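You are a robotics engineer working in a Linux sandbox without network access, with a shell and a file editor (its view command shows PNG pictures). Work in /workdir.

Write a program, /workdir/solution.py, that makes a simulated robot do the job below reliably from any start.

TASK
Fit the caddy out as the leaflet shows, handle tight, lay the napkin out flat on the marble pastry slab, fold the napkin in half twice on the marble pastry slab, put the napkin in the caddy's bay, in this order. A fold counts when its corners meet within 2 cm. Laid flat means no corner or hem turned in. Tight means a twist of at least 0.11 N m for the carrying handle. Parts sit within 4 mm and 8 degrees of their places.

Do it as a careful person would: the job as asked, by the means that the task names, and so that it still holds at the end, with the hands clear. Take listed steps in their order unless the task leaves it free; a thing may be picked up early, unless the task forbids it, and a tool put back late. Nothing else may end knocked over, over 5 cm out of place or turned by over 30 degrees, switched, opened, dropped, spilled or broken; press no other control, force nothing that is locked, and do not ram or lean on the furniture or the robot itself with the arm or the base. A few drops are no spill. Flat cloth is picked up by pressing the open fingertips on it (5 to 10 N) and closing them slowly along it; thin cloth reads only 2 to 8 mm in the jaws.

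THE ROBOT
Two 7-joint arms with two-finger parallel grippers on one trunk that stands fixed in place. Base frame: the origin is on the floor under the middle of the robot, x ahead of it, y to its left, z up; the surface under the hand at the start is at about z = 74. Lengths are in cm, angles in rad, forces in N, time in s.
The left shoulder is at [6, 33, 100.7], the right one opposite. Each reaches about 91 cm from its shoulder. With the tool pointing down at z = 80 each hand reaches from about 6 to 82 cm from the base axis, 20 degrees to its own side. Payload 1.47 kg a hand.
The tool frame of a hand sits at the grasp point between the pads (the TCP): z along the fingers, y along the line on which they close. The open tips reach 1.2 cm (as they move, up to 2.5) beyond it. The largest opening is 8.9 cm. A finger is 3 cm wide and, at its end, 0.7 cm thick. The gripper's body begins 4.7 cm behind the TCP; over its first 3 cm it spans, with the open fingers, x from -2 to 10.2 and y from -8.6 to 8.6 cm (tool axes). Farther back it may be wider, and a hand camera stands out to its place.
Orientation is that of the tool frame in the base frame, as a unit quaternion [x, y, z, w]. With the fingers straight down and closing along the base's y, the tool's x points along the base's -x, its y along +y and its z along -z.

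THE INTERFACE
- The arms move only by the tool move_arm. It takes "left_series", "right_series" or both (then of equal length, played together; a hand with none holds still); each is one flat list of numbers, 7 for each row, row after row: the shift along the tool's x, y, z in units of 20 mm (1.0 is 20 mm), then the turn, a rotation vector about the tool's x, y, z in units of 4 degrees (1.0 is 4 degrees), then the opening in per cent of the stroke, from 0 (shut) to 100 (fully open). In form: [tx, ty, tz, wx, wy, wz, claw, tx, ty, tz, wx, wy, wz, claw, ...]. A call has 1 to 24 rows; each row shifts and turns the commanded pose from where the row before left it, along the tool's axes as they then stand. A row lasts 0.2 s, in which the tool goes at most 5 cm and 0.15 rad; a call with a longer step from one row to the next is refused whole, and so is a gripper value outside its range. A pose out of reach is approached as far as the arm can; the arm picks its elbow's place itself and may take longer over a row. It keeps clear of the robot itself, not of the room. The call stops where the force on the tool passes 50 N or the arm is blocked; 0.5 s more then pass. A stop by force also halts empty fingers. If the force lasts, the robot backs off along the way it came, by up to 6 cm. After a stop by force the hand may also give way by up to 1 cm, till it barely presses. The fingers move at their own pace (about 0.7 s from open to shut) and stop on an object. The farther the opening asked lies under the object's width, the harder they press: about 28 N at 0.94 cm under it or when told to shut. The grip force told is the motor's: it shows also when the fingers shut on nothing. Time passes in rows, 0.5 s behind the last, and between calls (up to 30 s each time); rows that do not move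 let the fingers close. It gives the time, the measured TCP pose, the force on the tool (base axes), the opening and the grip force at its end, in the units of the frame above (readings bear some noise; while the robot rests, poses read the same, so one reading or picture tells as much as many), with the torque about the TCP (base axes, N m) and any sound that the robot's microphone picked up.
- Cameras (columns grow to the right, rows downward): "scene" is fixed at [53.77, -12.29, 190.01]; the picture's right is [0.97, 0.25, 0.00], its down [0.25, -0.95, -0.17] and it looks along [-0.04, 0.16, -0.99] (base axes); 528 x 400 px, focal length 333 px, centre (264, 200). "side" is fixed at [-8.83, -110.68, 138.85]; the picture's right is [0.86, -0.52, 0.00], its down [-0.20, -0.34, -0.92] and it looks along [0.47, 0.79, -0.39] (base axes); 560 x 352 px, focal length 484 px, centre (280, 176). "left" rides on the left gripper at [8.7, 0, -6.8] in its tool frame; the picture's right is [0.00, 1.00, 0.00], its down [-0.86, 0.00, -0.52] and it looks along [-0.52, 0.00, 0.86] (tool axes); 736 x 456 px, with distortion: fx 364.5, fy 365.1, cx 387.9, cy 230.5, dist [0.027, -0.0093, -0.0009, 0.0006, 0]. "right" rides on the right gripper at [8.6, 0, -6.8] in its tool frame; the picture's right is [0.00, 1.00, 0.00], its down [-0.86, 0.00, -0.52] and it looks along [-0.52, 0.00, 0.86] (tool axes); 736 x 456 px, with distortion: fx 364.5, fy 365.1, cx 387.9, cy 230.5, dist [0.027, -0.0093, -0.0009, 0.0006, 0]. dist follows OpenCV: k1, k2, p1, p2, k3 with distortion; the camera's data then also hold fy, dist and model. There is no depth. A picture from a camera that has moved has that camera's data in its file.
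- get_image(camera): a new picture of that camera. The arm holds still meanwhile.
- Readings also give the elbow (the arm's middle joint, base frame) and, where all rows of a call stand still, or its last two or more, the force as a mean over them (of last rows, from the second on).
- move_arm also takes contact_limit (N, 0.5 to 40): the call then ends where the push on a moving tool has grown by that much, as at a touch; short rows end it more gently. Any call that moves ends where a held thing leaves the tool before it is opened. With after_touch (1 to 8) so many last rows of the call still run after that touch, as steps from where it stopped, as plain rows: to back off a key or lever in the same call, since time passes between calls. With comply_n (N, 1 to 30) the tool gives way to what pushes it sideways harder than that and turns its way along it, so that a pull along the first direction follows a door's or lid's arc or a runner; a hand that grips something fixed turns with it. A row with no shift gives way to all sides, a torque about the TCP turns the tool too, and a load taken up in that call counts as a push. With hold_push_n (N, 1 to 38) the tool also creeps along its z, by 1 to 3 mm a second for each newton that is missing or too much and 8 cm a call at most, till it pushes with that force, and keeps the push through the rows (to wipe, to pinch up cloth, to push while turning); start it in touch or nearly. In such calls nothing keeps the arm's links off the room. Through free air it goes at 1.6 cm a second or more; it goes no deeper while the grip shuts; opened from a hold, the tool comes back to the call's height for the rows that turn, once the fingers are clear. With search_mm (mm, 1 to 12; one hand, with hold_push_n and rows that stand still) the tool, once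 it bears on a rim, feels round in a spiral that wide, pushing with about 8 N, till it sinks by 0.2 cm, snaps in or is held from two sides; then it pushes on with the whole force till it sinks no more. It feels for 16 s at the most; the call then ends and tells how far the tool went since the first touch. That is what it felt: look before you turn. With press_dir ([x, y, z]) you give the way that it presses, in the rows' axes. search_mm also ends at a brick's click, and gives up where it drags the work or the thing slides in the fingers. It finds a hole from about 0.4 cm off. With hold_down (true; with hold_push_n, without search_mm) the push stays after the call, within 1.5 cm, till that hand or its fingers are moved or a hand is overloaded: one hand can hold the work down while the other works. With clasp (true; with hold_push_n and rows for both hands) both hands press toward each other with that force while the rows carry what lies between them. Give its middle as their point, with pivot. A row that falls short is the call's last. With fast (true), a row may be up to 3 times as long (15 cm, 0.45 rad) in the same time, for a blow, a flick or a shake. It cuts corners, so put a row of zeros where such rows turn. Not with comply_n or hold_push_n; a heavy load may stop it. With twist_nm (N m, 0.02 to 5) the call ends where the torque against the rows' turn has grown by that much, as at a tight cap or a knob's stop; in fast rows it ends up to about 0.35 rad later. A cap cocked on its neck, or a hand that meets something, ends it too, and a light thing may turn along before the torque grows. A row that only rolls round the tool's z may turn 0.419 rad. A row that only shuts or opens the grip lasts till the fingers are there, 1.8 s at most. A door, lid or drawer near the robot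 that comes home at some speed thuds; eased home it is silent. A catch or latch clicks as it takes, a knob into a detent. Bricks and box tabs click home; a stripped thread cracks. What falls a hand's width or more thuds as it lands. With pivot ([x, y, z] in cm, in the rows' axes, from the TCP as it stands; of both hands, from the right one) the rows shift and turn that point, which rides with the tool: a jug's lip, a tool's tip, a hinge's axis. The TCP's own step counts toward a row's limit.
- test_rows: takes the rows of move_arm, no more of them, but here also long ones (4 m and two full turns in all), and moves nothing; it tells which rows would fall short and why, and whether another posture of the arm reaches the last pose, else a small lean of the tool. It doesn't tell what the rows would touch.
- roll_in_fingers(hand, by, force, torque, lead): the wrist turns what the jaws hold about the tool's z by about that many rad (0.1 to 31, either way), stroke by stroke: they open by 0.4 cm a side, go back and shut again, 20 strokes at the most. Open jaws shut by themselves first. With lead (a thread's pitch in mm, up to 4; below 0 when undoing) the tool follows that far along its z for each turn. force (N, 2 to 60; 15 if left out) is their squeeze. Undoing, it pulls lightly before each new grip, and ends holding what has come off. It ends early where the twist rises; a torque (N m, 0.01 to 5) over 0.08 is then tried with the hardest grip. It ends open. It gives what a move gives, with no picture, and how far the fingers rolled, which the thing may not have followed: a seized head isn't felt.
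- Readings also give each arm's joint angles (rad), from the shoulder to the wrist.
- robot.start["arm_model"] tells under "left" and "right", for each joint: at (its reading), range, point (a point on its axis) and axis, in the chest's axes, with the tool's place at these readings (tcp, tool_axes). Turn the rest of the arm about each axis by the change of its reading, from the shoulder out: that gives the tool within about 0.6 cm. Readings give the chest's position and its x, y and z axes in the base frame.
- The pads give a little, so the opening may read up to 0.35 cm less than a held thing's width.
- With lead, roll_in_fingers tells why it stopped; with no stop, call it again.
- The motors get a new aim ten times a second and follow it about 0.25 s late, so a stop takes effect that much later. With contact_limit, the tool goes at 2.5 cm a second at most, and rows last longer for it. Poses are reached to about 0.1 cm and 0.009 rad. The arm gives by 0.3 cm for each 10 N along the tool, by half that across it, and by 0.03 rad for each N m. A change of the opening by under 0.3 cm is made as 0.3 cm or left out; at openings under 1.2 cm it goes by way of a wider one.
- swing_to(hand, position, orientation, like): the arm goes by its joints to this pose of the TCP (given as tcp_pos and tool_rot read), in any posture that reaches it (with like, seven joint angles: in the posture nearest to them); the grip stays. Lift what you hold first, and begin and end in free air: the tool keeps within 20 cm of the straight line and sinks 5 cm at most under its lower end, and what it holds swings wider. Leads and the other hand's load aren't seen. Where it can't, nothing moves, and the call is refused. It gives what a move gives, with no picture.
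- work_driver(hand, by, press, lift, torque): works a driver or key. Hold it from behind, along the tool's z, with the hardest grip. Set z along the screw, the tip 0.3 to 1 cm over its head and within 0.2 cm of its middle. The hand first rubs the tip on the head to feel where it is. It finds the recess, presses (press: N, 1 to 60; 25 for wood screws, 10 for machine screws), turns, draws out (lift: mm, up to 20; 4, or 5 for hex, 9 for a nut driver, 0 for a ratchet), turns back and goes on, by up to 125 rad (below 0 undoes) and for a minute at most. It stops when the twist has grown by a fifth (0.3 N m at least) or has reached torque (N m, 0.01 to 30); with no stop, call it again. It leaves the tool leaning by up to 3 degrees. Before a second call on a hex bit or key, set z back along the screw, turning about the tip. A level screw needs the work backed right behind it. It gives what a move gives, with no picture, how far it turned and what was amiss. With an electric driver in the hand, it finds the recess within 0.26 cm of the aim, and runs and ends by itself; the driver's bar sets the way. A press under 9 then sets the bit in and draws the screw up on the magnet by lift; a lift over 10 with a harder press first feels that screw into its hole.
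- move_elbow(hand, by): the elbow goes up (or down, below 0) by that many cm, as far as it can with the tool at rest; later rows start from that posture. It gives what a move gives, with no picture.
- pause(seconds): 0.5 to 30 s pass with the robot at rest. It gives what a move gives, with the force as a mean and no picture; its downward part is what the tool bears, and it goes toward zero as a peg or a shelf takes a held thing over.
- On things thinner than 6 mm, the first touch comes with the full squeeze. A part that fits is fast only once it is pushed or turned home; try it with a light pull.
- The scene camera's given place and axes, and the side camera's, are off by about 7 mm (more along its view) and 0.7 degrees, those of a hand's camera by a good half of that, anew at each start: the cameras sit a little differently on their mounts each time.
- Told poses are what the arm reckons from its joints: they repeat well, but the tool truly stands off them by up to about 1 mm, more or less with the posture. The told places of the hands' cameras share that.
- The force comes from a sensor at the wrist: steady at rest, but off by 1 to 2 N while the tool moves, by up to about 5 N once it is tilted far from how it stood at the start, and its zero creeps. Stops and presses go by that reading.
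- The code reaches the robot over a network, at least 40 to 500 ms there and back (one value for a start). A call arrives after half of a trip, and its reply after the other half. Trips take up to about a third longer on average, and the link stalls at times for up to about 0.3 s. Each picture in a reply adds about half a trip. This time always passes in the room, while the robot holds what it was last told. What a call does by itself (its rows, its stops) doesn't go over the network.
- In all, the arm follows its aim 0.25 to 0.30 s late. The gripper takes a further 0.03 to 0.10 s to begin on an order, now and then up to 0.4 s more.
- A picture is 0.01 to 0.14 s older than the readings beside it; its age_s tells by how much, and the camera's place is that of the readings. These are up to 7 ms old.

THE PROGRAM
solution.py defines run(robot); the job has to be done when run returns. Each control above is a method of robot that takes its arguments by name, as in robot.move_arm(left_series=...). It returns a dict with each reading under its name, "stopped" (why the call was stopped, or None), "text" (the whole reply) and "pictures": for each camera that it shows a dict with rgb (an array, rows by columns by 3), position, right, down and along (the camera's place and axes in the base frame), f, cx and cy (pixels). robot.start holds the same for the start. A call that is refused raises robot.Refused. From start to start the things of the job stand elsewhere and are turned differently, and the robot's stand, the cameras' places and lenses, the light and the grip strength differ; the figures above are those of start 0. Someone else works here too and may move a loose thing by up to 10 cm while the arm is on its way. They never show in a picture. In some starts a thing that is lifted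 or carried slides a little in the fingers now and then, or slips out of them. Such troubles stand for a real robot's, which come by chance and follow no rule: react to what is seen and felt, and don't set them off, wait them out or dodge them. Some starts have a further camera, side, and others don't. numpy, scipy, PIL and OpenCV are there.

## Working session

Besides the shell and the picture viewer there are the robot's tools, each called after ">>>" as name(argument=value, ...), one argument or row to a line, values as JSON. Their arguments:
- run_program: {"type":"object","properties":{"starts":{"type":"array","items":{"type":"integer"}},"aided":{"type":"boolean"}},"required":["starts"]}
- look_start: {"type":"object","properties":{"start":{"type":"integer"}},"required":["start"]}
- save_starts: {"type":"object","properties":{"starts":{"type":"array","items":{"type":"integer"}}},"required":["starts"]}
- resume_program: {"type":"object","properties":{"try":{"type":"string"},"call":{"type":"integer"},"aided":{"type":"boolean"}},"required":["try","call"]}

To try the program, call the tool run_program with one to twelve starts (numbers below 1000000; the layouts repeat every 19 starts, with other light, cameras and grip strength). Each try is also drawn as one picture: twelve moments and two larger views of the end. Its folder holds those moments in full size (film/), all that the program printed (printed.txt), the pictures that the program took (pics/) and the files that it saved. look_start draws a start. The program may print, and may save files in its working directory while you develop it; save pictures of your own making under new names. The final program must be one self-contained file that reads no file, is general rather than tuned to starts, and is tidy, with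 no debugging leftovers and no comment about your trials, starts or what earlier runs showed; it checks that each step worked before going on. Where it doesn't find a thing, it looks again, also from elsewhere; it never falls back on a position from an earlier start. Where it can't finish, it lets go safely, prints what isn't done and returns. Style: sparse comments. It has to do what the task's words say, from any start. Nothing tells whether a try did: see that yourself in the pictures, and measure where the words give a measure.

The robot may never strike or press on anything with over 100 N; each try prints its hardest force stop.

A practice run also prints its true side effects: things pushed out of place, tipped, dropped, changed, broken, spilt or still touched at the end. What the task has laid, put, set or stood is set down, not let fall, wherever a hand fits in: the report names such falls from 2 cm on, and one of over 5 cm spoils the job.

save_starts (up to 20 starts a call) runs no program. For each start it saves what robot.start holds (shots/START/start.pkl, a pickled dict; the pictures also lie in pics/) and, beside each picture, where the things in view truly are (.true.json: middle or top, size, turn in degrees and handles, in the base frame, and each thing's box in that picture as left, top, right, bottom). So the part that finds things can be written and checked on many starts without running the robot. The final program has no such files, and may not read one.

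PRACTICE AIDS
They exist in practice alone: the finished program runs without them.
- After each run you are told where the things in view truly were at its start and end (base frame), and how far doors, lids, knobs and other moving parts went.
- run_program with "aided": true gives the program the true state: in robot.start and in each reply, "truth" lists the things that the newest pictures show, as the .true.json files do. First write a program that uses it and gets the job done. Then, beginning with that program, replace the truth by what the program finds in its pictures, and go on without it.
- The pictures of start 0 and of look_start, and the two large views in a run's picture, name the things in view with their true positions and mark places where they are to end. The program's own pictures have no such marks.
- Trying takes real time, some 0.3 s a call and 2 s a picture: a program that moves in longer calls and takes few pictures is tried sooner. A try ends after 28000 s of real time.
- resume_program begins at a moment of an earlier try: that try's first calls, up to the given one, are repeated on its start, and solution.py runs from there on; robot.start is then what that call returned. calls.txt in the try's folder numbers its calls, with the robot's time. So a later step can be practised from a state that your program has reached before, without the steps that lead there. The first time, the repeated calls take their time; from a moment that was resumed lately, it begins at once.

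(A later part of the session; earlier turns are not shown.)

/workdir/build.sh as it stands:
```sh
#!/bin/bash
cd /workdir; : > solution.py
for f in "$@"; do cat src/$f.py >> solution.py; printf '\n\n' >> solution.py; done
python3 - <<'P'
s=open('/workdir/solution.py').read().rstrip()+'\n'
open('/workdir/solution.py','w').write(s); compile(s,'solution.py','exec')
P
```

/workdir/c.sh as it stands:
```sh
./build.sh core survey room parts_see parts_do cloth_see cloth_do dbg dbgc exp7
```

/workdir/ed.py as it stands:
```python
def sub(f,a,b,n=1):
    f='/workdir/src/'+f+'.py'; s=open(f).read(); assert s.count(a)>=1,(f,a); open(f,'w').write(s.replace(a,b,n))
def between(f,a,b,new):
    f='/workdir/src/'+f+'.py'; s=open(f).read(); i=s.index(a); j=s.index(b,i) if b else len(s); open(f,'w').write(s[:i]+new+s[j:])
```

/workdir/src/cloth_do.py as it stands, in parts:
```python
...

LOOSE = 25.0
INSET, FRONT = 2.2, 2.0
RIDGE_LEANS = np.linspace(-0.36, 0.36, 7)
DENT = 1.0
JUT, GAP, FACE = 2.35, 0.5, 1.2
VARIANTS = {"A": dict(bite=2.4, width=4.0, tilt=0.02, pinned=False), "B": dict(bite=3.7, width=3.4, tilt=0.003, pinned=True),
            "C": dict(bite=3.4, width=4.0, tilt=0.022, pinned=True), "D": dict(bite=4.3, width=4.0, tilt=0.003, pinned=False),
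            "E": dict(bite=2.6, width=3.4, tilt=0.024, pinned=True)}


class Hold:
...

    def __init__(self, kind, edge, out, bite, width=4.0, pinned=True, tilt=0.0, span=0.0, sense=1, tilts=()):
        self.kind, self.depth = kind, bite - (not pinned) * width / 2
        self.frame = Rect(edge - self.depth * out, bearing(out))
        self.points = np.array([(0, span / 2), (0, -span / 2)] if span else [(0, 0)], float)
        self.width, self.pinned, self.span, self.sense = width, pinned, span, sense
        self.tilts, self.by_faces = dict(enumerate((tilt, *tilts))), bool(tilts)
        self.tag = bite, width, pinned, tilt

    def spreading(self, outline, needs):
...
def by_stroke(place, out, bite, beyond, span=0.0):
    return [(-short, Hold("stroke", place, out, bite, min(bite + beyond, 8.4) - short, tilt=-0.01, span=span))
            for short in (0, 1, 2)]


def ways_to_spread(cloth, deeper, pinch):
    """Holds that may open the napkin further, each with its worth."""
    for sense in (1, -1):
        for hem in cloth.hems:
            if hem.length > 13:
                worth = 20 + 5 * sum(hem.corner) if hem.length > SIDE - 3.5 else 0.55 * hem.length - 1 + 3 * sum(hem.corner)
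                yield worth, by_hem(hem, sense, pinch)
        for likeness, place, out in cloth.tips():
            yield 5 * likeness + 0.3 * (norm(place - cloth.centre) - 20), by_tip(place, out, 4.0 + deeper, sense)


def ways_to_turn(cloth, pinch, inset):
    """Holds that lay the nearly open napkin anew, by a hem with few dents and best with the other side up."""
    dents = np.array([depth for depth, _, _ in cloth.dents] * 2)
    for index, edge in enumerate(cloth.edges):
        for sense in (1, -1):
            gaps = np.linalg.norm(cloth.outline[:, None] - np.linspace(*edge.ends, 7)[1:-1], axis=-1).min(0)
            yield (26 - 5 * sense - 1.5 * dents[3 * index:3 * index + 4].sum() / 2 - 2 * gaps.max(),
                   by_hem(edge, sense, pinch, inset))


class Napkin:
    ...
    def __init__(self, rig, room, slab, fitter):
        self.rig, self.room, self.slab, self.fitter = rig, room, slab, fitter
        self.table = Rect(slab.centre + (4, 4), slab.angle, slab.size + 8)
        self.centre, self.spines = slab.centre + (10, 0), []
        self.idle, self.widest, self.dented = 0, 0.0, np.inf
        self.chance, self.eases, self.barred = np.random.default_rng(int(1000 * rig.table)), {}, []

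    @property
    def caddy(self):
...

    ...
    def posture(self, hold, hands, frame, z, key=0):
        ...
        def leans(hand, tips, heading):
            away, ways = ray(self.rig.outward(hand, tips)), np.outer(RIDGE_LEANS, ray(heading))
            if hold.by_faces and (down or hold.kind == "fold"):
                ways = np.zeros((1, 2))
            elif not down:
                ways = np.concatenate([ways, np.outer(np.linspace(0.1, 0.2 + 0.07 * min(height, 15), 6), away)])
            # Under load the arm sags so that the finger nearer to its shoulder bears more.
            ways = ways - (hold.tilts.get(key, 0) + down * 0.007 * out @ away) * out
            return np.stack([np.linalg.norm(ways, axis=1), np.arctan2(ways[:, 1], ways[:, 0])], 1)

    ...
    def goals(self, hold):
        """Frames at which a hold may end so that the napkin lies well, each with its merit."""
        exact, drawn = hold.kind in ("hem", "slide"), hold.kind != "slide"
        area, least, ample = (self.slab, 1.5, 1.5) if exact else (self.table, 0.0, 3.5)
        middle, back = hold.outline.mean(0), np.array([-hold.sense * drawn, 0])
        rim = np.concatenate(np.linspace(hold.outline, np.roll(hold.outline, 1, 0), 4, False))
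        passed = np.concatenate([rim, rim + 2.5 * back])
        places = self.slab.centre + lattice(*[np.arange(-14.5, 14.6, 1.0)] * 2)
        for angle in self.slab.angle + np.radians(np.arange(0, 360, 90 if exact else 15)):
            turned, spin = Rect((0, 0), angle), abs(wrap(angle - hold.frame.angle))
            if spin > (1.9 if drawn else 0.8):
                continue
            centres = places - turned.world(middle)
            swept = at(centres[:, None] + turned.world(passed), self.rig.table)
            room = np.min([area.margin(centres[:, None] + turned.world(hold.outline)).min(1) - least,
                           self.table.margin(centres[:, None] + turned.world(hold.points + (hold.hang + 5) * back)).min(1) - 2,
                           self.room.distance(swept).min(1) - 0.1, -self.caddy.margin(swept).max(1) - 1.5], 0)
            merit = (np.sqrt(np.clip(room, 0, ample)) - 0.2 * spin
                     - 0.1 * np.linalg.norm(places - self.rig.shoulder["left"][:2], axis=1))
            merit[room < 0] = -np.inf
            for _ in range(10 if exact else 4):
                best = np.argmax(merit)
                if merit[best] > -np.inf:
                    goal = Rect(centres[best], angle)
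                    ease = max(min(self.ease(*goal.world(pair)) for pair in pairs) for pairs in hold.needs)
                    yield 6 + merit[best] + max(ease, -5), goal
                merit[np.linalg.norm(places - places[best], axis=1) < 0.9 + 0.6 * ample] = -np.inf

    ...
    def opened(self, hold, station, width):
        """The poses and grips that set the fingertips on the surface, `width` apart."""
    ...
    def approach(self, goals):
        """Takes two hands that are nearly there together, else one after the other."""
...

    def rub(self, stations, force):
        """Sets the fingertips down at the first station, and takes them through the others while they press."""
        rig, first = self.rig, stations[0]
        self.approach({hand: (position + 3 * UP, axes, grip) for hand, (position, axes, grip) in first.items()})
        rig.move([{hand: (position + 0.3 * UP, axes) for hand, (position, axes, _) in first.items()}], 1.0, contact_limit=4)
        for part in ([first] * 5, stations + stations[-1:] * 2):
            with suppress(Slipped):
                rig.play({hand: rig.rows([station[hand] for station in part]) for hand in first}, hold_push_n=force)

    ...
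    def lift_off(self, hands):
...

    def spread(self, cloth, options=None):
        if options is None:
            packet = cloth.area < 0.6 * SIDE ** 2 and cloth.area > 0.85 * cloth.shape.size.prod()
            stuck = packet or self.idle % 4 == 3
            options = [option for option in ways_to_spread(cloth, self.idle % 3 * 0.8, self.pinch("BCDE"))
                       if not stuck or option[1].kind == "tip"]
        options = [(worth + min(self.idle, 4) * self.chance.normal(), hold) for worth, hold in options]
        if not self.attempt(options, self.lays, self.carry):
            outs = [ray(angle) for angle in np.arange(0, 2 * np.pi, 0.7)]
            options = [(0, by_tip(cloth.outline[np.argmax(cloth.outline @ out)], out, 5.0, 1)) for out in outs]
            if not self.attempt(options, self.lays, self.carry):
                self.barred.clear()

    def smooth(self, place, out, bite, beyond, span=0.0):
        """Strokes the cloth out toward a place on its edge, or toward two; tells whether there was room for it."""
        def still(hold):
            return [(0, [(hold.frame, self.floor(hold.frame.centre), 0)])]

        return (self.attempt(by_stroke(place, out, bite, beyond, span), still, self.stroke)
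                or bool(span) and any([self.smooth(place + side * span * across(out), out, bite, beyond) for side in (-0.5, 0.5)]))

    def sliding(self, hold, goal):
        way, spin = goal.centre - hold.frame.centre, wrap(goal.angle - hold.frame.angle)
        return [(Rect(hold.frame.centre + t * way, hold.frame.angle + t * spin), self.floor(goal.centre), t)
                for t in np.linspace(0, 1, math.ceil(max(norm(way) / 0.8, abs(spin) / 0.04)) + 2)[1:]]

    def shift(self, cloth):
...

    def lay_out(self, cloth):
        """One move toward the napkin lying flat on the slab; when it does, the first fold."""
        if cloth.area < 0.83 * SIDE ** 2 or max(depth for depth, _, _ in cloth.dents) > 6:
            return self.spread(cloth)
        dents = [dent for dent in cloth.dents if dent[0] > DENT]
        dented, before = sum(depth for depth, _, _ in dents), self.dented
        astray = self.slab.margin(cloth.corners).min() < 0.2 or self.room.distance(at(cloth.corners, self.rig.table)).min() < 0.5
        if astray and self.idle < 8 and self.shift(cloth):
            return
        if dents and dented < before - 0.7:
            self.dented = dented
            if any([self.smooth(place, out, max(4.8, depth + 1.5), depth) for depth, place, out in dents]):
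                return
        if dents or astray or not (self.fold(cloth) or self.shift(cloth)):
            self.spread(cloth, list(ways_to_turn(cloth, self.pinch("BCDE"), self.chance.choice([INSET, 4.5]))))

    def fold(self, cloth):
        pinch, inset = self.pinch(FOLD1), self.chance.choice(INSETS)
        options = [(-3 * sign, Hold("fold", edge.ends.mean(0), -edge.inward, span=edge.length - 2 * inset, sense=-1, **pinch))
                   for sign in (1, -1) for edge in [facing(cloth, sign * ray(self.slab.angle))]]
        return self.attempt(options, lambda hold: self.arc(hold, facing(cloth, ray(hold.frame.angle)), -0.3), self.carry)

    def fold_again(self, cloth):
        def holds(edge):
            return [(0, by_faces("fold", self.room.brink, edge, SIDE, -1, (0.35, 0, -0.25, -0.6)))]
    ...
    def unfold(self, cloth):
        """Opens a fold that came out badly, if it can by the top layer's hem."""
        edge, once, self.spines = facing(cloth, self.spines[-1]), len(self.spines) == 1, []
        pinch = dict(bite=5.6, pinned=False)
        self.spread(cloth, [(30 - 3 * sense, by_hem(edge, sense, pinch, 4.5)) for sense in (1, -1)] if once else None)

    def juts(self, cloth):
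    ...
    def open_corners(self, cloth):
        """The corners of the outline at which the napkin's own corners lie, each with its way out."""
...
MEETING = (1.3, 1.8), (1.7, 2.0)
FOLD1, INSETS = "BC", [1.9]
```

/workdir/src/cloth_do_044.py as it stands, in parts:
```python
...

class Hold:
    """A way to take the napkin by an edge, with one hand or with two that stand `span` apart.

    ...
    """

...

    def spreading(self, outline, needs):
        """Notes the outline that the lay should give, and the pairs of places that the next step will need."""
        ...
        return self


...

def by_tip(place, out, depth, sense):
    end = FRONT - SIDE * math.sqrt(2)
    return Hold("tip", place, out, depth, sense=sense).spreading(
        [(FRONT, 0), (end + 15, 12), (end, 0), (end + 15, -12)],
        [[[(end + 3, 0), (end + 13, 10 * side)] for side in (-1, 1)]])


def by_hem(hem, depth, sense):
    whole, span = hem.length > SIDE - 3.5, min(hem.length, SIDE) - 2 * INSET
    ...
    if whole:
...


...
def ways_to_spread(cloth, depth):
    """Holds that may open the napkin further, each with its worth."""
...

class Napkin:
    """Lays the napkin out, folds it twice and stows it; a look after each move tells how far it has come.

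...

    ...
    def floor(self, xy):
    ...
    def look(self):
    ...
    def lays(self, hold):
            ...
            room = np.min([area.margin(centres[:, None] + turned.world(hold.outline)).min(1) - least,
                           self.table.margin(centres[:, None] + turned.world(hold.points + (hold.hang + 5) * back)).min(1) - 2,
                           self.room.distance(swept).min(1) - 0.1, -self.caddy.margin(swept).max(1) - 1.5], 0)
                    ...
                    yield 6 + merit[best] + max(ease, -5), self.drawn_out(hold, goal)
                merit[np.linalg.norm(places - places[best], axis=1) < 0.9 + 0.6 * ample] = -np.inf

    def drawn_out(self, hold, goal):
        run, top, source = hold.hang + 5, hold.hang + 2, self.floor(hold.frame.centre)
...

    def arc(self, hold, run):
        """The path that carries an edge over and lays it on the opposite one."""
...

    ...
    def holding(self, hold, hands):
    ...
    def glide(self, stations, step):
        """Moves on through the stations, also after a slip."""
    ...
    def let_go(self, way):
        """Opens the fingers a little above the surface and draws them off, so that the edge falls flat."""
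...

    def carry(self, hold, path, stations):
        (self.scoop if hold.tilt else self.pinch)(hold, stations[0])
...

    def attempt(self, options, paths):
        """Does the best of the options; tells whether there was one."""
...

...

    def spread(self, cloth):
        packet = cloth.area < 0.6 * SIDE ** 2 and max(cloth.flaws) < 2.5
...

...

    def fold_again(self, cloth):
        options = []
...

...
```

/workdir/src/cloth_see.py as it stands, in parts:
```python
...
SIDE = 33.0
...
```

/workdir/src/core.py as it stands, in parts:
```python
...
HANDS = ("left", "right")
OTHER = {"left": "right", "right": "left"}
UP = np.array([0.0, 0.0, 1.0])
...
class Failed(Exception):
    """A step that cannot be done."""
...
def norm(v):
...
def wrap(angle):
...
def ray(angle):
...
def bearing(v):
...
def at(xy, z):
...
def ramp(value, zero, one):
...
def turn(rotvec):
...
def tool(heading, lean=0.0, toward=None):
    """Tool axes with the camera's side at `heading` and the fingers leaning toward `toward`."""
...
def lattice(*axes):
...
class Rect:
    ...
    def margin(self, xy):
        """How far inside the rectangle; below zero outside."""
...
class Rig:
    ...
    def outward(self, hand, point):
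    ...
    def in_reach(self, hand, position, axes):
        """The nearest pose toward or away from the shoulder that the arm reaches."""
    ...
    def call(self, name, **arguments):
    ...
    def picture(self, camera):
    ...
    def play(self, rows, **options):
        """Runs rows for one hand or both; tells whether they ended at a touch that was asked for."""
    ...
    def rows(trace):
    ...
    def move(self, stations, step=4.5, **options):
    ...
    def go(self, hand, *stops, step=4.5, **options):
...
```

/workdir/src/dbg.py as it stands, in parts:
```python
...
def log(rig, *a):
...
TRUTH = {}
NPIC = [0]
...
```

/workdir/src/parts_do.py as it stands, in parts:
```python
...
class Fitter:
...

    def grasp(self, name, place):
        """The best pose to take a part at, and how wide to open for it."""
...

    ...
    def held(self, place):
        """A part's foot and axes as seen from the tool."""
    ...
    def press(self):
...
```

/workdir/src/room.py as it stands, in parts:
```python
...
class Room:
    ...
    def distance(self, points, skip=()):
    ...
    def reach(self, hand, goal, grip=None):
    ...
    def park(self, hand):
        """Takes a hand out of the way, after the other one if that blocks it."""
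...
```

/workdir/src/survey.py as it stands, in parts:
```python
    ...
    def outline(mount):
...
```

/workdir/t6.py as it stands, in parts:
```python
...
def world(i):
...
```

```bash
cd /workdir; cat t6.py; echo ----; cat fake.py; echo ----; cat sm.py; echo; cat src/e1.py src/res.py
```

```text
"""dry run of flat -> fold -> fold -> stow for layouts"""
import sys,os,time; from tr import *; from fake import Fake
src=open('solution.py').read(); os.chdir('/tmp'); ns={}; exec(compile(src,'solution.py','exec'),ns); globals().update(ns); os.chdir('/workdir')
Fake.test_rows=lambda s,**k: dict(text='ok')
def world(i):
    T=truth(i); rob=Fake(start(i)); rob.thick=0.4; rig=Rig(rob); room=Room(rig); ns['LOG']=open(os.devnull,'w'); slab=Rect(T['marble pastry slab']['top'],0,SLAB); c=T['table caddy']
    L=T.get('caddy leaflet',dict(centre=np.array(c['centre'][:2])+(30,8),yaw=-90))
    for level in range(1,5): room.add(f"leaflet {level}", Rect(L['centre'], np.radians(L['yaw']+90), (LEAFLET[0] * (1.25 - level / 4), LEAFLET[1])), 74+ LEAFLET_HEIGHT * level / 4, 0.3)
    room.brink=Rect(slab.world((0,-24.3)),-np.pi/2)
    rig.move([{h:rig.parked(h) for h in HANDS}])
    f=Fitter.__new__(Fitter); f.rig,f.room,f.slab,f.hand,f.places,f.seated,f.top=rig,room,slab,'left',{},set(SHAPES),76.8; f.note_caddy(Rect(c['centre'],np.radians(c['yaw']),CADDY))
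    f.find_caddy=lambda:None
    return Napkin(rig,room,slab,f)
class C:
    def __init__(s,r): s.shape=r; s.edges=edges_of(r); s.centre=r.centre; s.corners=s.outline=r.corners()
if __name__=='__main__':
  for i in map(int,sys.argv[1:]):
    nap=world(i); slab=nap.slab; out=[]; t0=time.time(); P=[]
    def lp(self,plan,options,t):
        P.append(plan)
        if not plan: out.append('NONE'); return
        hold,path,st=plan
        if hold.kind=='stroke': out.append('s'+''.join(h[0] for h in st[0])); return
        m=min(nap.room.margins(h,np.array([s[h][0] for s in st]),np.array([s[h][1] for s in st]),finger_shape(0)).min() for h in st[0])
        out.append('%s %s %d>%d m%.1f l%.2f/%.2f/%.2f %.0fs'%(hold.kind,''.join(h[0] for h in st[0]),np.degrees(wrap(hold.frame.angle)),np.degrees(wrap(path[-1][0].angle+np.pi*(hold.sense<0))),m,*[max(norm(split(r)[0]) for _,r in s.values()) for s in (st[0],st[-min(6,len(st))],st[-1])],time.process_time()-t))
    ns['log_plan']=lp
    nap.shift(C(Rect(slab.centre+(5,-6),0.2,(33,33))))
    nap.attempt([(0,by_hem(h,s,VARIANTS['B'])) for h in edges_of(Rect(slab.centre+(-3,3),0.1,(33,33))) for s in (1,-1)],nap.lays,nap.carry)
    if 1:
        hold,path,_=[p for p in P if p and p[0].kind=='hem'][-1]; g=path[-1][0]; sh=Rect(g.world(hold.outline.mean(0)),g.angle,(33,33)); out.append(str((sh.centre-slab.centre).round(1)))
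        if nap.fold(C(sh)):
            a=[p for p in P if p and p[0].kind=='fold'][-1][0].frame.angle; sh=Rect(sh.centre-8.25*ray(a),a,(16.5,33))
            if nap.fold_again(C(sh)):
                g=P[-1][1][-1][0].centre; sh=Rect(g+(0,6-16.5),0,(16.5,33)); sh=Rect(g+(0,16.5-6),0,(16.5,33))
                if nap.fold_again(C(sh)):
                    sh=Rect(sh.centre+(0,8.25),0,(16.5,16.5))
                    if nap.stow(C(sh)):
                        g=P[-1][1][-1][0].centre; nap.stow(C(Rect(g+(0,2.15),0,(16.3,16.3))))
    print(i,'caddy',round(np.degrees(nap.caddy.angle)),' | '.join(out),flush=True)
----
"""Kinematics-only stand-in for the robot, to catch plain bugs; pictures come from a callback."""
import numpy as np, pickle
from scipy.spatial.transform import Rotation as R
class Fake:
    class Refused(Exception): pass
    def __init__(s,start):
        s.start=start; s.st={k:v for k,v in start.items() if k!='pictures'}; s.t=0
    def out(s): return dict(s.st,stopped=None,text='',time_s=s.t)
    def move_arm(s,**k):
        for h in ('left','right'):
            if h+'_series' in k:
                rows=np.reshape(k[h+'_series'],(-1,7)); assert 1<=len(rows)<=24
                p=np.array(s.st[h+'_tcp_pos'],float); r=R.from_quat(s.st[h+'_tool_rot'])
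                for w in rows:
                    assert np.linalg.norm(w[:3])*2<=5 and np.radians(np.linalg.norm(w[3:6])*4)<=0.15,w
                    p=p+r.apply(w[:3]*2); r=r*R.from_rotvec(np.radians(w[3:6]*4))
                s.st[h+'_tcp_pos']=p; s.st[h+'_tool_rot']=r.as_quat(); s.st[h+'_gripper_width']=max(rows[-1,6]*0.089,getattr(s,'thick',0.2))
                x=r.as_matrix()[:,0]; sh=np.array([6,33 if h=='left' else -33]); a=np.arctan2(x[1],x[0])-np.arctan2(p[1]-sh[1],p[0]-sh[0])
                s.st[h+'_joint angles']=[0]*6+[(a+np.pi)%(2*np.pi)-np.pi]
        s.t+=0.2*len(rows)+0.8; return s.out()
    def pause(s,seconds): s.t+=seconds; return s.out()
    def roll_in_fingers(s,**k): return dict(s.out(),text='tight')
    def get_image(s,camera): return dict(pictures={camera:s.start['pictures'][camera]})
----
import sys,glob,re,ast
run=sys.argv[1]
V={(2.4,4.0):'A',(3.7,3.4):'B',(3.4,4.0):'C',(4.3,4.0):'D',(2.6,3.4):'E',(5.6,4.0):'U'}
for d in sorted(glob.glob(f'runs/{run}_start*'),key=lambda d:int(d.split('start')[1])):
    if len(sys.argv)>2 and d.split('start')[1] not in sys.argv[2:]: continue
    cur=''; on=False
    for l in open(d+'/log.txt'):
        m=re.match(r'\[(\d+)/(\d+)\] (.*)',l)
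        if not m: continue
        t=m.group(3)
        if t.startswith('LOOK'):
            on=True; op=re.search(r'open (\S+)',t); ar=re.search(r'area (\S+)',t)[1]; op=op[1] if op else ar
            dn=ast.literal_eval(re.search(r'dents (\[.*?\])',t)[1])
            cur+=f' #{t.split()[1]}={round(100*float(op))}'+(f'd{max(dn):.1f}' if float(ar)>0.83 else '')
        elif not on: continue
        elif t.startswith('STAGE'):
            if t.split()[1]!='0': cur+=' S'+t.split()[1]
        elif t.startswith('LAY'):
            k=t.split()[1]; tag=ast.literal_eval(re.search(r'tag (\[.*?\])',t)[1]); W=[]
            cur+=' '+('s'+str(t.count("'left'")+t.count("'right'")) if k=='stroke' else k+('+' if 'sense 1' in t else '-')+(V.get(tuple(tag[:2]),'') if k in('hem','part','fold') else ''))
        elif t.startswith('widths'):
            w=[float(x) for x in t[8:-1].split(',')]
            if min(w)<=0.06: cur+='x%d'%len(W)
            W.append(w)
        elif t.startswith('GAP'): cur+=' G'+t.split()[3][:3]
        elif t.startswith('HALT'): cur+=' HALT'
        elif t.startswith('NO'): cur+=' NOPLAN'
    if cur: print(d.split('start')[1]+':',cur)

def main(rig, nap):
    global MOVES
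    MOVES = 7
    inner = nap.let_go
    def let_go(way):
        hs = [h for h in HANDS if rig.grip[h] < 5]
        rig.picture(hs[-1]); inner(way); snap(rig, 'released', hs[-1:])
    nap.let_go = let_go
    glide = nap.glide
    def glide2(stations, step):
        if len(stations) == 11 and rig.grip["right"] > 50: snap(rig, 'open')
        glide(stations, step)
        if rig.grip['left'] > 5 and rig.grip['right'] < 5 and len(stations) > 1: snap(rig, 'held')
    nap.glide = glide2
    nap.do()
def _stop(self, cloth): raise Failed('unfold')
Napkin.unfold = _stop
STATE = {'mount': {'right': [0.2564309644541883, -0.06558710085740241, 0.3661531568534772, -0.007938833684099096, -0.003221157110301029, -0.0038185978762039293]}, 'white': {'right': [190.60174560546875, 175.87261962890625, 157.5568389892578]}, 'table': 74.04192222222223, 'truth': {'table caddy': {'centre': [49.7, 17.4, 75.9], 'yaw': -173.0}, 'salt shaker': {'centre': [47.1, 45.4, 78.3], 'yaw': 26.0}, 'pepper shaker': {'centre': [29.7, 27.0, 78.3], 'yaw': -6.0}, 'toothpick holder': {'centre': [54.3, 36.6, 78.1], 'yaw': -55.0}, 'mustard pot': {'centre': [40.3, 42.1, 77.1], 'yaw': 21.0}, 'mustard pot lid': {'centre': [48.0, 36.5, 76.3], 'yaw': -90.0}, 'carrying handle': {'centre': [54.0, 42.7, 81.1], 'yaw': -90.0}, 'napkin': {'centre': [46.3, -20.3, 74.1]}, 'marble pastry slab': {'top': [49.5, -19.5, 74.0], 'yaw': 90.0}, "caddy's bay": {'top': [49.4, 20.3, 75.6], 'yaw': -173.0}, 'small maple board': {'centre': [43.5, 25.5, 74.5], 'yaw': -90.0}, 'handle block': {'centre': [54.0, 42.7, 75.8], 'yaw': -90.0}, 'caddy leaflet': {'centre': [80.42, 13.99, 87.3], 'yaw': -89.29}}, 'start': {'chest position': [0.01, 0.0, 100.7], 'arm_model': {'left': {'at': [1.25332, -0.7182, -0.69516, 2.14484, -0.4379, 1.5879, -2.45777], 'range':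 [[-3.05433, 3.05433], [-2.02458, 2.05949], [-3.05433, 3.05433], [-0.05236, 3.15905], [-3.05433, 3.05433], [-1.65806, 3.10669], [-3.05433, 3.05433]], 'point': [[6.0, 33.0, 0.0], [6.0, 33.0, 0.0], [-0.02, 51.32, 22.06], [4.12, 49.48, 24.71], [32.62, 30.41, 32.27], [32.62, 30.41, 32.27], [38.51, 25.63, 22.56]], 'axis': [[0.0, 0.0, -1.0], [0.95, 0.3122, 0.0], [0.2055, -0.6252, -0.753], [0.5789, 0.698, -0.4215], [-0.7742, 0.6328, -0.0155], [0.6328, 0.7743, 0.0028], [-0.0006, -0.0031, 1.0]], 'slides': [False, False, False, False, False, False, False], 'tcp': [38.52, 25.68, 7.58], 'tool_axes': [[-1.0, 0.0014, -0.0006], [0.0014, 1.0, 0.0031], [0.0006, 0.0031, -1.0]]}, 'right': {'at': [0.88837, -0.31189, -0.22585, 2.04081, -0.07173, 1.40324, -2.46091], 'range': [[-3.05433, 3.05433], [-2.02458, 2.05949], [-3.05433, 3.05433], [-0.05236, 3.15905], [-3.05433, 3.05433], [-1.65806, 3.10669], [-3.05433, 3.05433]], 'point': [[6.0, -33.0, 0.0], [6.0, -33.0, 0.0], [0.33, -39.98, 27.89], [4.32, -36.94, 29.46], [31.81, -15.19, 31.45], [31.81, -15.19, 31.45], [37.73, -10.38, 21.76]], 'axis': [[0.0, 0.0, 1.0], [-0.7761, 0.6306, 0.0], [-0.1935, -0.2381, 0.9518], [-0.622, 0.78, 0.0687], [0.7641, 0.6238, -0.1645], [-0.6326, 0.7745, -0.0019], [0.0029, -0.0001, -1.0]], 'slides': [False, False, False, False, False, False, False], 'tcp': [37.77, -10.38, 6.78], 'tool_axes': [[-1.0, -0.0042, -0.0029], [-0.0042, 1.0, -0.0001], [0.0029, -0.0001, -1.0]]}}}}
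def setup(robot):
    for k, v in STATE['start'].items(): robot.start.setdefault(k, v)
    rig = Rig(robot); room = Room(rig); T = STATE['truth']
    rig.mount = {k: np.array(v) for k, v in STATE['mount'].items()}; rig.white = {k: np.array(v) for k, v in STATE['white'].items()}; rig.table = STATE['table']
    slab = Rect(T['marble pastry slab']['top'], 0, SLAB); L = T['caddy leaflet']; c = T['table caddy']
    for level in range(1, 5): room.add(f"leaflet {level}", Rect(L['centre'], np.radians(L['yaw'] + 90), (LEAFLET[0] * (1.25 - level / 4), LEAFLET[1])), 74 + LEAFLET_HEIGHT * level / 4, 0.3)
    room.brink = Rect(slab.world((0, -SLAB[1] / 2 - RIM)), slab.angle - np.pi / 2)
    f = Fitter.__new__(Fitter); f.rig, f.room, f.slab, f.hand, f.places, f.seated, f.top = rig, room, slab, 'left', {}, set(SHAPES), rig.table + CADDY_TOP
    f.note_caddy(Rect(c['centre'], np.radians(c['yaw']), CADDY))
    for name, shape in SHAPES.items():
        o = T.get({'handle': 'carrying handle', 'lid': 'mustard pot lid'}.get(name, name))
        if o: room.add('loose ' + name, Rect(o['centre'], 0), o['centre'][2] + shape.height / 2, shape.radius)
    return rig, room, slab, f
```

```bash
cd /workdir
cat > /tmp/e.py <<'E'
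import sys; sys.path.insert(0,'/workdir')
from ed import *
f='cloth_do'
between(f,'LOOSE = 25.0','class Hold:','''LOOSE = 25.0
INSET = 2.2
RIDGE_LEANS = np.linspace(-0.36, 0.36, 7)
PINNING = -0.02
JUT, GAP, FACE = 2.35, 0.5, 1.2
VARIANTS = {"C": dict(bite=3.4, width=4.0, tilt=0.022), "F": dict(bite=6.0, width=6.5, tilt=0.013),
            "G": dict(bite=5.8, width=5.0, tilt=0.0, ironed=True), "U": dict(bite=5.6, pinned=False)}


''')
sub(f,"span=0.0, sense=1, tilts=()):","span=0.0, sense=1, tilts=(), ironed=False):")
sub(f,"        self.tag = bite, width, pinned, tilt\n","        self.ironed = ironed and sense > 0\n        self.tag = bite, width, pinned, tilt\n")
between(f,'def by_tip(','def by_hem(','''def by_tip(place, out, depth, sense):
    end = depth - SIDE * math.sqrt(2)
    return Hold("tip", place, out, depth + 2.3, 4.6, False, 0.004, sense=sense).spreading(
        [(depth, 0), (end + 17, 16), (end, 0), (end + 17, -16)],
        [[[(end + 3, 0), (end + 13, 10 * side)] for side in (-1, 1)]])


''')
sub(f,"- short, tilt=-0.01, span=span))","- short, tilt=PINNING, span=span))")
sub(f,"def ways_to_spread(cloth, deeper, pinch):","def ways_to_spread(cloth, depth, pinch):")
sub(f,"by_tip(place, out, 4.0 + deeper, sense)","by_tip(place, out, depth, sense)")
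between(f,'def ways_to_turn(','class Napkin:','''def ways_to_turn(cloth, flip, pinch, inset):
    """Holds that lay the nearly open napkin anew, by a hem with few dents."""
    dents = np.array([depth for depth, _, _ in cloth.dents] * 2)
    for index, edge in enumerate(cloth.edges):
        for sense in (1, -1):
            gaps = np.linalg.norm(cloth.outline[:, None] - np.linspace(*edge.ends, 7)[1:-1], axis=-1).min(0)
            yield (26 + 5 * sense * (-1 if flip else 1) - 0.75 * dents[3 * index:3 * index + 4].sum() - 2 * gaps.max(),
                   by_hem(edge, sense, pinch if sense > 0 else VARIANTS["C"], inset))


''')
sub(f,"self.idle, self.widest, self.dented = 0, 0.0, np.inf\n","self.idle, self.widest, self.dented, self.held = 0, 0.0, np.inf, np.zeros(2)\n")
sub(f,"        self.chance, self.eases, self.barred = np.random.default_rng(int(1000 * rig.table)), {}, []\n",
"        self.chance, self.eases, self.barred = np.random.default_rng(int(1000 * rig.table)), {}, []\n        self.tip_depth = self.chance.choice([4.2, 5.8])\n")
sub(f,"(hold.tilts.get(key, 0) + down * 0.007","(hold.tilts.get(key, down * hold.ironed * PINNING) + down * 0.007")
sub(f,"(self.slab, 1.5, 1.5) if exact","(self.slab, 2.5, 3.0) if exact")
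sub(f,"(hold.hang + 5) * back)).min(1) - 2,","(hold.hang + 5) * back)).min(1) - 3.5,")
sub(f,"< 0.9 + 0.6 * ample] = -np.inf","< (1.8 if exact else 3.0)] = -np.inf")
between(f,'    def drawn_out(','    def arc(','''    def hung_up(self, hold, frame, height):
        """The path that takes the hold to a height over the table at `frame`."""
        source = self.floor(hold.frame.centre)
        over = source > self.rig.table
        shift, spin = frame.centre - hold.frame.centre, wrap(frame.angle - hold.frame.angle)
        return [(Rect(hold.frame.centre + ramp(t, 0.4 * over, 1) * shift, hold.frame.angle + ramp(t, 0.33, 1) * spin),
                 source + (self.rig.table + height + 4 * over - source) * ramp(t, 0, 0.6 - 0.2 * over), t)
                for t in np.linspace(0, 1, 11)[1:]]

    def along(self, goal, points):
        """A path from (distance ahead of the goal, height, key)."""
        return [(Rect(goal.world((ahead, 0)), goal.angle), self.rig.table + height, key) for ahead, height, key in points]

    def drawn_out(self, hold, goal):
        run, top = hold.hang + 5, hold.hang + 2
        slope = np.array([(0, 3.2), (3, 4.2), (hold.hang - 4, hold.hang - 3), (run, top)]).T
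        points = [(-hold.sense * left, np.interp(left, *slope), 2 - left / run)
                  for left in np.linspace(run, 0, math.ceil(run / 3) + 1)[1:]]
        if hold.ironed:
            points[-1:] = [(1.0, 2.2, 1.98), (0, 0, 2)]
        return self.hung_up(hold, Rect(goal.world((-hold.sense * run, 0)), goal.angle), top) + self.along(goal, points)

    def halvings(self, hold):
        """Paths that hang the napkin up, lay its lower half down turned over, and bring the held half back over it."""
        length, radius = SIDE - hold.depth, SIDE / 2 - hold.depth
        points = [(-1, length - 0.5, 1.2), (-5.5, length - 3, 1.4), (-12, length - 9.5, 1.6), (-18.5, length - 16, 1.8),
                  (-22.5, length - 17, 2), (-SIDE / 2, 0.93 * radius, 2.6)]
        points += [(0.93 * radius * math.cos(angle) - SIDE / 2, 0.93 * radius * math.sin(angle), key)
                   for angle, key in ((1.25, 3), (0.95, 3.3), (0.65, 3.6))]
        points = [(ahead + hold.depth, height, key) for ahead, height, key in points]
        points += [(-0.6, 3.6, 3.8), (1.0, 2.0, 3.9), (0, 0, 4)] if hold.ironed else [(-0.8, 3.8, 3.8), (0, 2.5, 4)]
        for angle, place in itertools.product(self.slab.angle + np.array([0, np.pi]),
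                                              self.slab.world(lattice(np.arange(-10, 11, 4), (-2, 0, 2)))):
            spin, goal = abs(wrap(angle - hold.frame.angle)), Rect(place + (SIDE / 4 - hold.depth) * ray(angle), angle)
            swept = at(goal.world(lattice(hold.depth + np.linspace(-18, 3, 6), np.linspace(-17.5, 17.5, 8))), self.rig.table)
            room = min(self.slab.margin(swept).min(), self.room.distance(swept).min() - 0.1, -self.caddy.margin(swept).max() - 1.5)
            if spin < 1.9 and room > 0:
                hanging = Rect(goal.world((hold.depth + 3.5, 0)), angle)
                yield (math.sqrt(min(room, 4)) - 0.2 * spin - 0.05 * norm(place - self.rig.shoulder["left"][:2]),
                       self.hung_up(hold, hanging, length + 2) + self.along(goal, points))

''')
between(f,'    def rub(','    def grasp(','''    def press(self, stations, force):
        """Sets the fingertips down at the first station, and takes them through the others while they press."""
        rig, first = self.rig, stations[0]
        with suppress(Slipped):
            rig.move([{hand: (position + 0.3 * UP, axes) for hand, (position, axes, _) in first.items()}], 1.0, contact_limit=4)
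        for part in ([first] * 5, stations + stations[-1:] * 2):
            with suppress(Slipped):
                rig.play({hand: rig.rows([station[hand] for station in part]) for hand in first}, hold_push_n=force)

    def rub(self, stations, force):
        self.approach({hand: (position + 3 * UP, axes, grip) for hand, (position, axes, grip) in stations[0].items()})
        self.press(stations, force)

''')
between(f,'    def carry(','    def attempt(','''    def aim(self, hold, frame, stations):
        """Moves the end of a fold's path onto the hem that has come to lie on the slab."""
        seam = Rect(frame.world((hold.depth, 0)), frame.angle)
        found = self.lower_hem(seam)
        spin = turn(wrap(found.angle - seam.angle) * UP)
        return (Rect(found.world(seam.local(frame.centre)), found.angle),
                [{hand: (at(found.world(seam.local(position)), position[2]), spin @ axes)
                  for hand, (position, axes) in station.items()} for station in stations])

    def carry(self, hold, path, stations):
        """Pinches the cloth up and takes it along the path."""
        def upto(key):
            return next(i for i, point in enumerate(path, 2) if point[2] > key - 0.01)

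        if hold.by_faces:
            self.grasp(hold, stations[0])
        else:
            self.rub([self.opened(hold, stations[0], width) for width in np.linspace(hold.width, 0, int(hold.width / 0.4))], 7)
        hands, step, self.dented = list(stations[0]), 3.0 if hold.by_faces else 4.5, np.inf
        trial, hung, frame = 3 + (hold.kind == "stow"), upto(4 if hold.kind == "stow" else 1), path[-1][0]
        if self.holding(hold, hands):
            self.glide(stations[1:trial], step)
            if self.holding(hold, hands):
                self.glide(stations[trial:hung], step)
                if hold.kind != "fold":
                    self.rig.call("pause", seconds=1.0)
                step, rest = {"stow": 2.0, "half": 2.5}.get(hold.kind, step), stations[hung:]
                if hold.kind == "half":
                    self.glide(stations[hung:upto(3)], step)
                    frame, rest = self.aim(hold, frame, stations[upto(3) - 1:])
                self.glide(rest[:len(rest) - hold.ironed], step)
                self.holding(hold, hands)
                return self.finish(hold, frame, rest[-1])
            self.glide([{hand: (position + 2.5 * UP, axes) for hand, (position, axes) in station.items()}
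                        for station in stations[trial - 2::-1]], step)
        self.let_go(np.zeros(2))

    def finish(self, hold, frame, station):
        """Lets go at the end of a path, and strokes out the edge that was held."""
        way = hold.sense * ray(frame.angle)
        self.centre = frame.centre - {"half": 4, "fold": 5, "stow": 5, "tip": 20}.get(hold.kind, 14) * way
        carried = [hold.frame.axes @ spine * (hold.sense, 1) @ frame.axes for spine in self.spines]
        self.spines = {"half": [-way], "fold": self.spines + [-way], "stow": carried}.get(hold.kind, [])
        self.held = way * (hold.kind == "hem")
        self.barred.clear()
        if hold.ironed:
            there = Hold("stroke", frame.world((hold.depth, 0)), way, hold.depth)
            self.press([self.opened(there, station, width) for width in np.linspace(0, hold.width + 0.3, 11)], 5)
            self.lift_off(station)
        else:
            self.let_go(way)
        self.released(hold, frame)
        if hold.kind in ("hem", "half") and not hold.ironed:
            self.smooth(frame.centre + hold.depth * way, way, 7.8, 0.3, hold.span)
            self.released(hold, frame)

''')
between(f,'    def spread(','    def smooth(','''    def spread(self, cloth, options=None):
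        if options is None:
            bounds = np.prod(cv2.minAreaRect(cloth.outline.astype(np.float32))[1])
            stuck = 0.88 * bounds < cloth.area < 0.6 * SIDE ** 2 and self.idle % 2 == 0 or self.idle % 4 == 3
            options = [option for option in ways_to_spread(cloth, self.tip_depth, VARIANTS["C"])
                       if not stuck or option[1].kind == "tip"]
        options = [(worth + min(self.idle, 4) * self.chance.normal(), hold) for worth, hold in options]
        if not self.attempt(options, self.lays, self.carry):
            outs = [ray(angle) for angle in np.arange(0, 2 * np.pi, 0.7)]
            options = [(0, by_tip(cloth.outline[np.argmax(cloth.outline @ out)], out, 4.2, 1)) for out in outs]
            if not self.attempt(options, self.lays, self.carry):
                self.barred.clear()
                self.shake_off()

    def shake_off(self):
        """Frees the hands of any cloth that has caught on them, over the slab."""
        rig = self.rig
        for hand in HANDS:
            self.room.park(OTHER[hand])
            spot = self.slab.world((0, 12 if hand == "left" else 0))
            heading = rig.outward(hand, spot)
            self.room.reach(hand, rig.in_reach(hand, at(spot, rig.table + 30), tool(heading)), 0)
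            rig.go(hand, *[(*rig.in_reach(hand, at(spot, rig.table + height), tool(heading + spin, lean)), 0)
                           for height, spin, lean in ((12, 0, 0.8), (12, 1.5, 0), (12, -1.5, 0), (30, 0, 0))])

''')
between(f,'    def lay_out(','    def fold_again(','''    def lay_out(self, cloth):
        """One move toward the napkin lying flat on the slab; when it does, the first fold."""
        depths = [depth for depth, _, _ in cloth.dents]
        if cloth.area < 0.83 * SIDE ** 2 or max(depths) > 6:
            return self.spread(cloth)
        dents = sorted((dent for dent in cloth.dents if dent[0] > (1.0 if self.idle < 7 else 1.6)), key=lambda dent: -dent[0])
        dented, before = sum(depth for depth, _, _ in dents), self.dented
        astray = self.slab.margin(cloth.corners).min() < 0.2
        if dents and dented < min(before - 1.0, 7 + 5 * self.held.any()) and not (astray and len(dents) > 1):
            self.dented = dented
            if any([self.smooth(place, out, max(4.8, depth + 1.5), depth) for depth, place, out in dents[:3]]):
                return
        if dents or astray or not self.fold(cloth):
            flip = bool(dents) and before < np.inf and max(depths[::3]) > max(depths) - 0.3
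            options = list(ways_to_turn(cloth, flip, self.pinch("CFG"), INSET))
            options = [(worth + min(self.idle, 3) * self.chance.normal(), hold) for worth, hold in options]
            self.attempt(options, self.lays, self.carry) or self.shift(cloth) or self.spread(cloth)

    def fold(self, cloth):
        pinch = self.pinch(FOLD1)
        return self.attempt([(-2 * edge.inward @ self.held, Hold("half", edge.ends.mean(0), -edge.inward, span=edge.length - 2 * INSET, **pinch))
                             for edge in cloth.edges], self.halvings, self.carry)

''')
sub(f,"        pinch = dict(bite=5.6, pinned=False)\n        self.spread(cloth, [(30 - 3 * sense, by_hem(edge, sense, pinch, 4.5))","        self.spread(cloth, [(30 + 3 * sense, by_hem(edge, sense, VARIANTS[\"U\"], 4.5))")
sub(f,'FOLD1, INSETS = "BC", [1.9]','FOLD1 = "CFG"')
E
python3 /tmp/e.py
cat > src/exp12.py <<'E'

CAP = 620
def corners_now(self):
    return np.array(TRUTH['napkin']['own_corners'])
def truth_gap(self, cloth, place, out):
    q = corners_now(self)
    q = q[np.argsort(np.linalg.norm(q[:, :2] - place, axis=1))[:2 * len(self.spines)]]
    gap = max(norm(a - b) for a, b in itertools.combinations(q, 2))
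    log(self.rig, 'GAP', NPIC[0], len(self.spines), gap, 'place', place, 'out', out, 'spines', self.spines, 'q', np.round(at(Rect(place, bearing(out) - np.pi / 4).local(q), q[:, 2] - 74), 1))
    return gap
Napkin.gap = truth_gap
ORDER = [None]
def lower_hem(self, seam):
    for hand in HANDS: self.rig.look(hand)
    q = corners_now(self); order = np.argsort(q[:, 2]); local = seam.local(q)
    ORDER[0] = [i for pair in (order[:2], order[2:]) for i in sorted(pair, key=lambda i: local[i, 1])]
    a, b = q[ORDER[0][:2], :2]
    log(self.rig, 'HEM', NPIC[0], seam.centre, np.degrees(seam.angle), np.round(at(local, q[:, 2] - 74)[ORDER[0]], 1))
    found = Rect((a + b) / 2, bearing(b - a) - np.pi / 2)
    return found if norm(found.centre - seam.centre) < 7 and abs(wrap(found.angle - seam.angle)) < 0.3 else seam
Napkin.lower_hem = lower_hem
def released(self, hold, frame):
    if hold.kind in ('half', 'hem', 'fold'):
        self.rig.picture('right'); q = corners_now(self)
        local = at(Rect(frame.world((hold.sense * hold.depth, 0)), frame.angle + np.pi * (hold.sense < 0)).local(q), q[:, 2] - 74)
        local = local[ORDER[0]] if hold.kind == 'half' else local[np.argsort(local[:, 0])]
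        log(self.rig, 'RELEASED', NPIC[0], hold.kind, hold.sense, hold.tag[0], np.round(local, 1))
Napkin.released = released
_advance = Napkin.advance
HALVES = [0]
def advance(self, cloth):
    t = self.rig.state['time_s']
    if t > CAP + 120 * len(self.spines): raise Failed('time cap')
    if len(self.spines) == 1 and t < 330 and not self.juts(cloth):
        log(self.rig, 'FORCED', [self.gap(cloth, *corner) for corner in self.open_corners(cloth)])
        return self.unfold(cloth)
    return _advance(self, cloth)
Napkin.advance = advance
E
echo './build.sh core survey room parts_see parts_do cloth_see cloth_do dbg dbgc exp7 exp12' > c.sh; ./c.sh; cat src/cloth_do_044.py | sed -n '/def spread/,/def smooth/p' | head -40; grep -n "packet" src/cloth_do_044.py
```

```text
    def spreading(self, outline, needs):
        """Notes the outline that the lay should give, and the pairs of places that the next step will need."""
        self.outline = np.multiply(outline, (self.sense, 1.0))
        self.needs = [np.multiply(pairs, (self.sense, 1.0)) for pairs in needs]
        self.hang = abs(self.outline[:, 0]).max()
        return self


def sheet(aside=0.0):
    return Rect((FRONT - SIDE / 2, aside), 0, (SIDE, SIDE)).corners()


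def by_tip(place, out, depth, sense):
    end = FRONT - SIDE * math.sqrt(2)
    return Hold("tip", place, out, depth, sense=sense).spreading(
        [(FRONT, 0), (end + 15, 12), (end, 0), (end + 15, -12)],
        [[[(end + 3, 0), (end + 13, 10 * side)] for side in (-1, 1)]])


def by_hem(hem, depth, sense):
    whole, span = hem.length > SIDE - 3.5, min(hem.length, SIDE) - 2 * INSET
    hold = Hold("hem" if whole else "part", hem.ends.mean(0), -hem.inward, depth, span, sense)
    if whole:
        a, b, c, d = Rect((FRONT - SIDE / 2, 0), 0, [SIDE - 2 * INSET] * 2).corners()
        return hold.spreading(sheet(), [[(a, b), (c, d)], [(b, c), (d, a)]])
    side = 1 if hem.corner[1] > hem.corner[0] else -1
    near = side * (span / 2 + INSET)
    return hold.spreading(sheet(near - side * SIDE / 2), [[[(FRONT - INSET, near), (FRONT - SIDE + INSET, near)]]])


def edges_of(shape):
    corners = shape.corners()
    return [Hem(start, end) for start, end in zip(corners, np.roll(corners, -1, 0))]


def ways_to_spread(cloth, depth):
    """Holds that may open the napkin further, each with its worth."""
    hems = [(20 + 5 * sum(hem.corner) if hem.length > SIDE - 3.5 else 0.55 * hem.length - 1 + 3 * sum(hem.corner), hem)
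            for hem in cloth.hems if hem.length > 13]
    if cloth.area > 0.85 * SIDE ** 2:
202:        """Paths that let the hanging packet trail over the caddy's side wall and down into the bay."""
377:        packet = cloth.area < 0.6 * SIDE ** 2 and max(cloth.flaws) < 2.5
378:        stuck = packet or self.idle % 4 == 3 and cloth.area < 0.85 * SIDE ** 2
```

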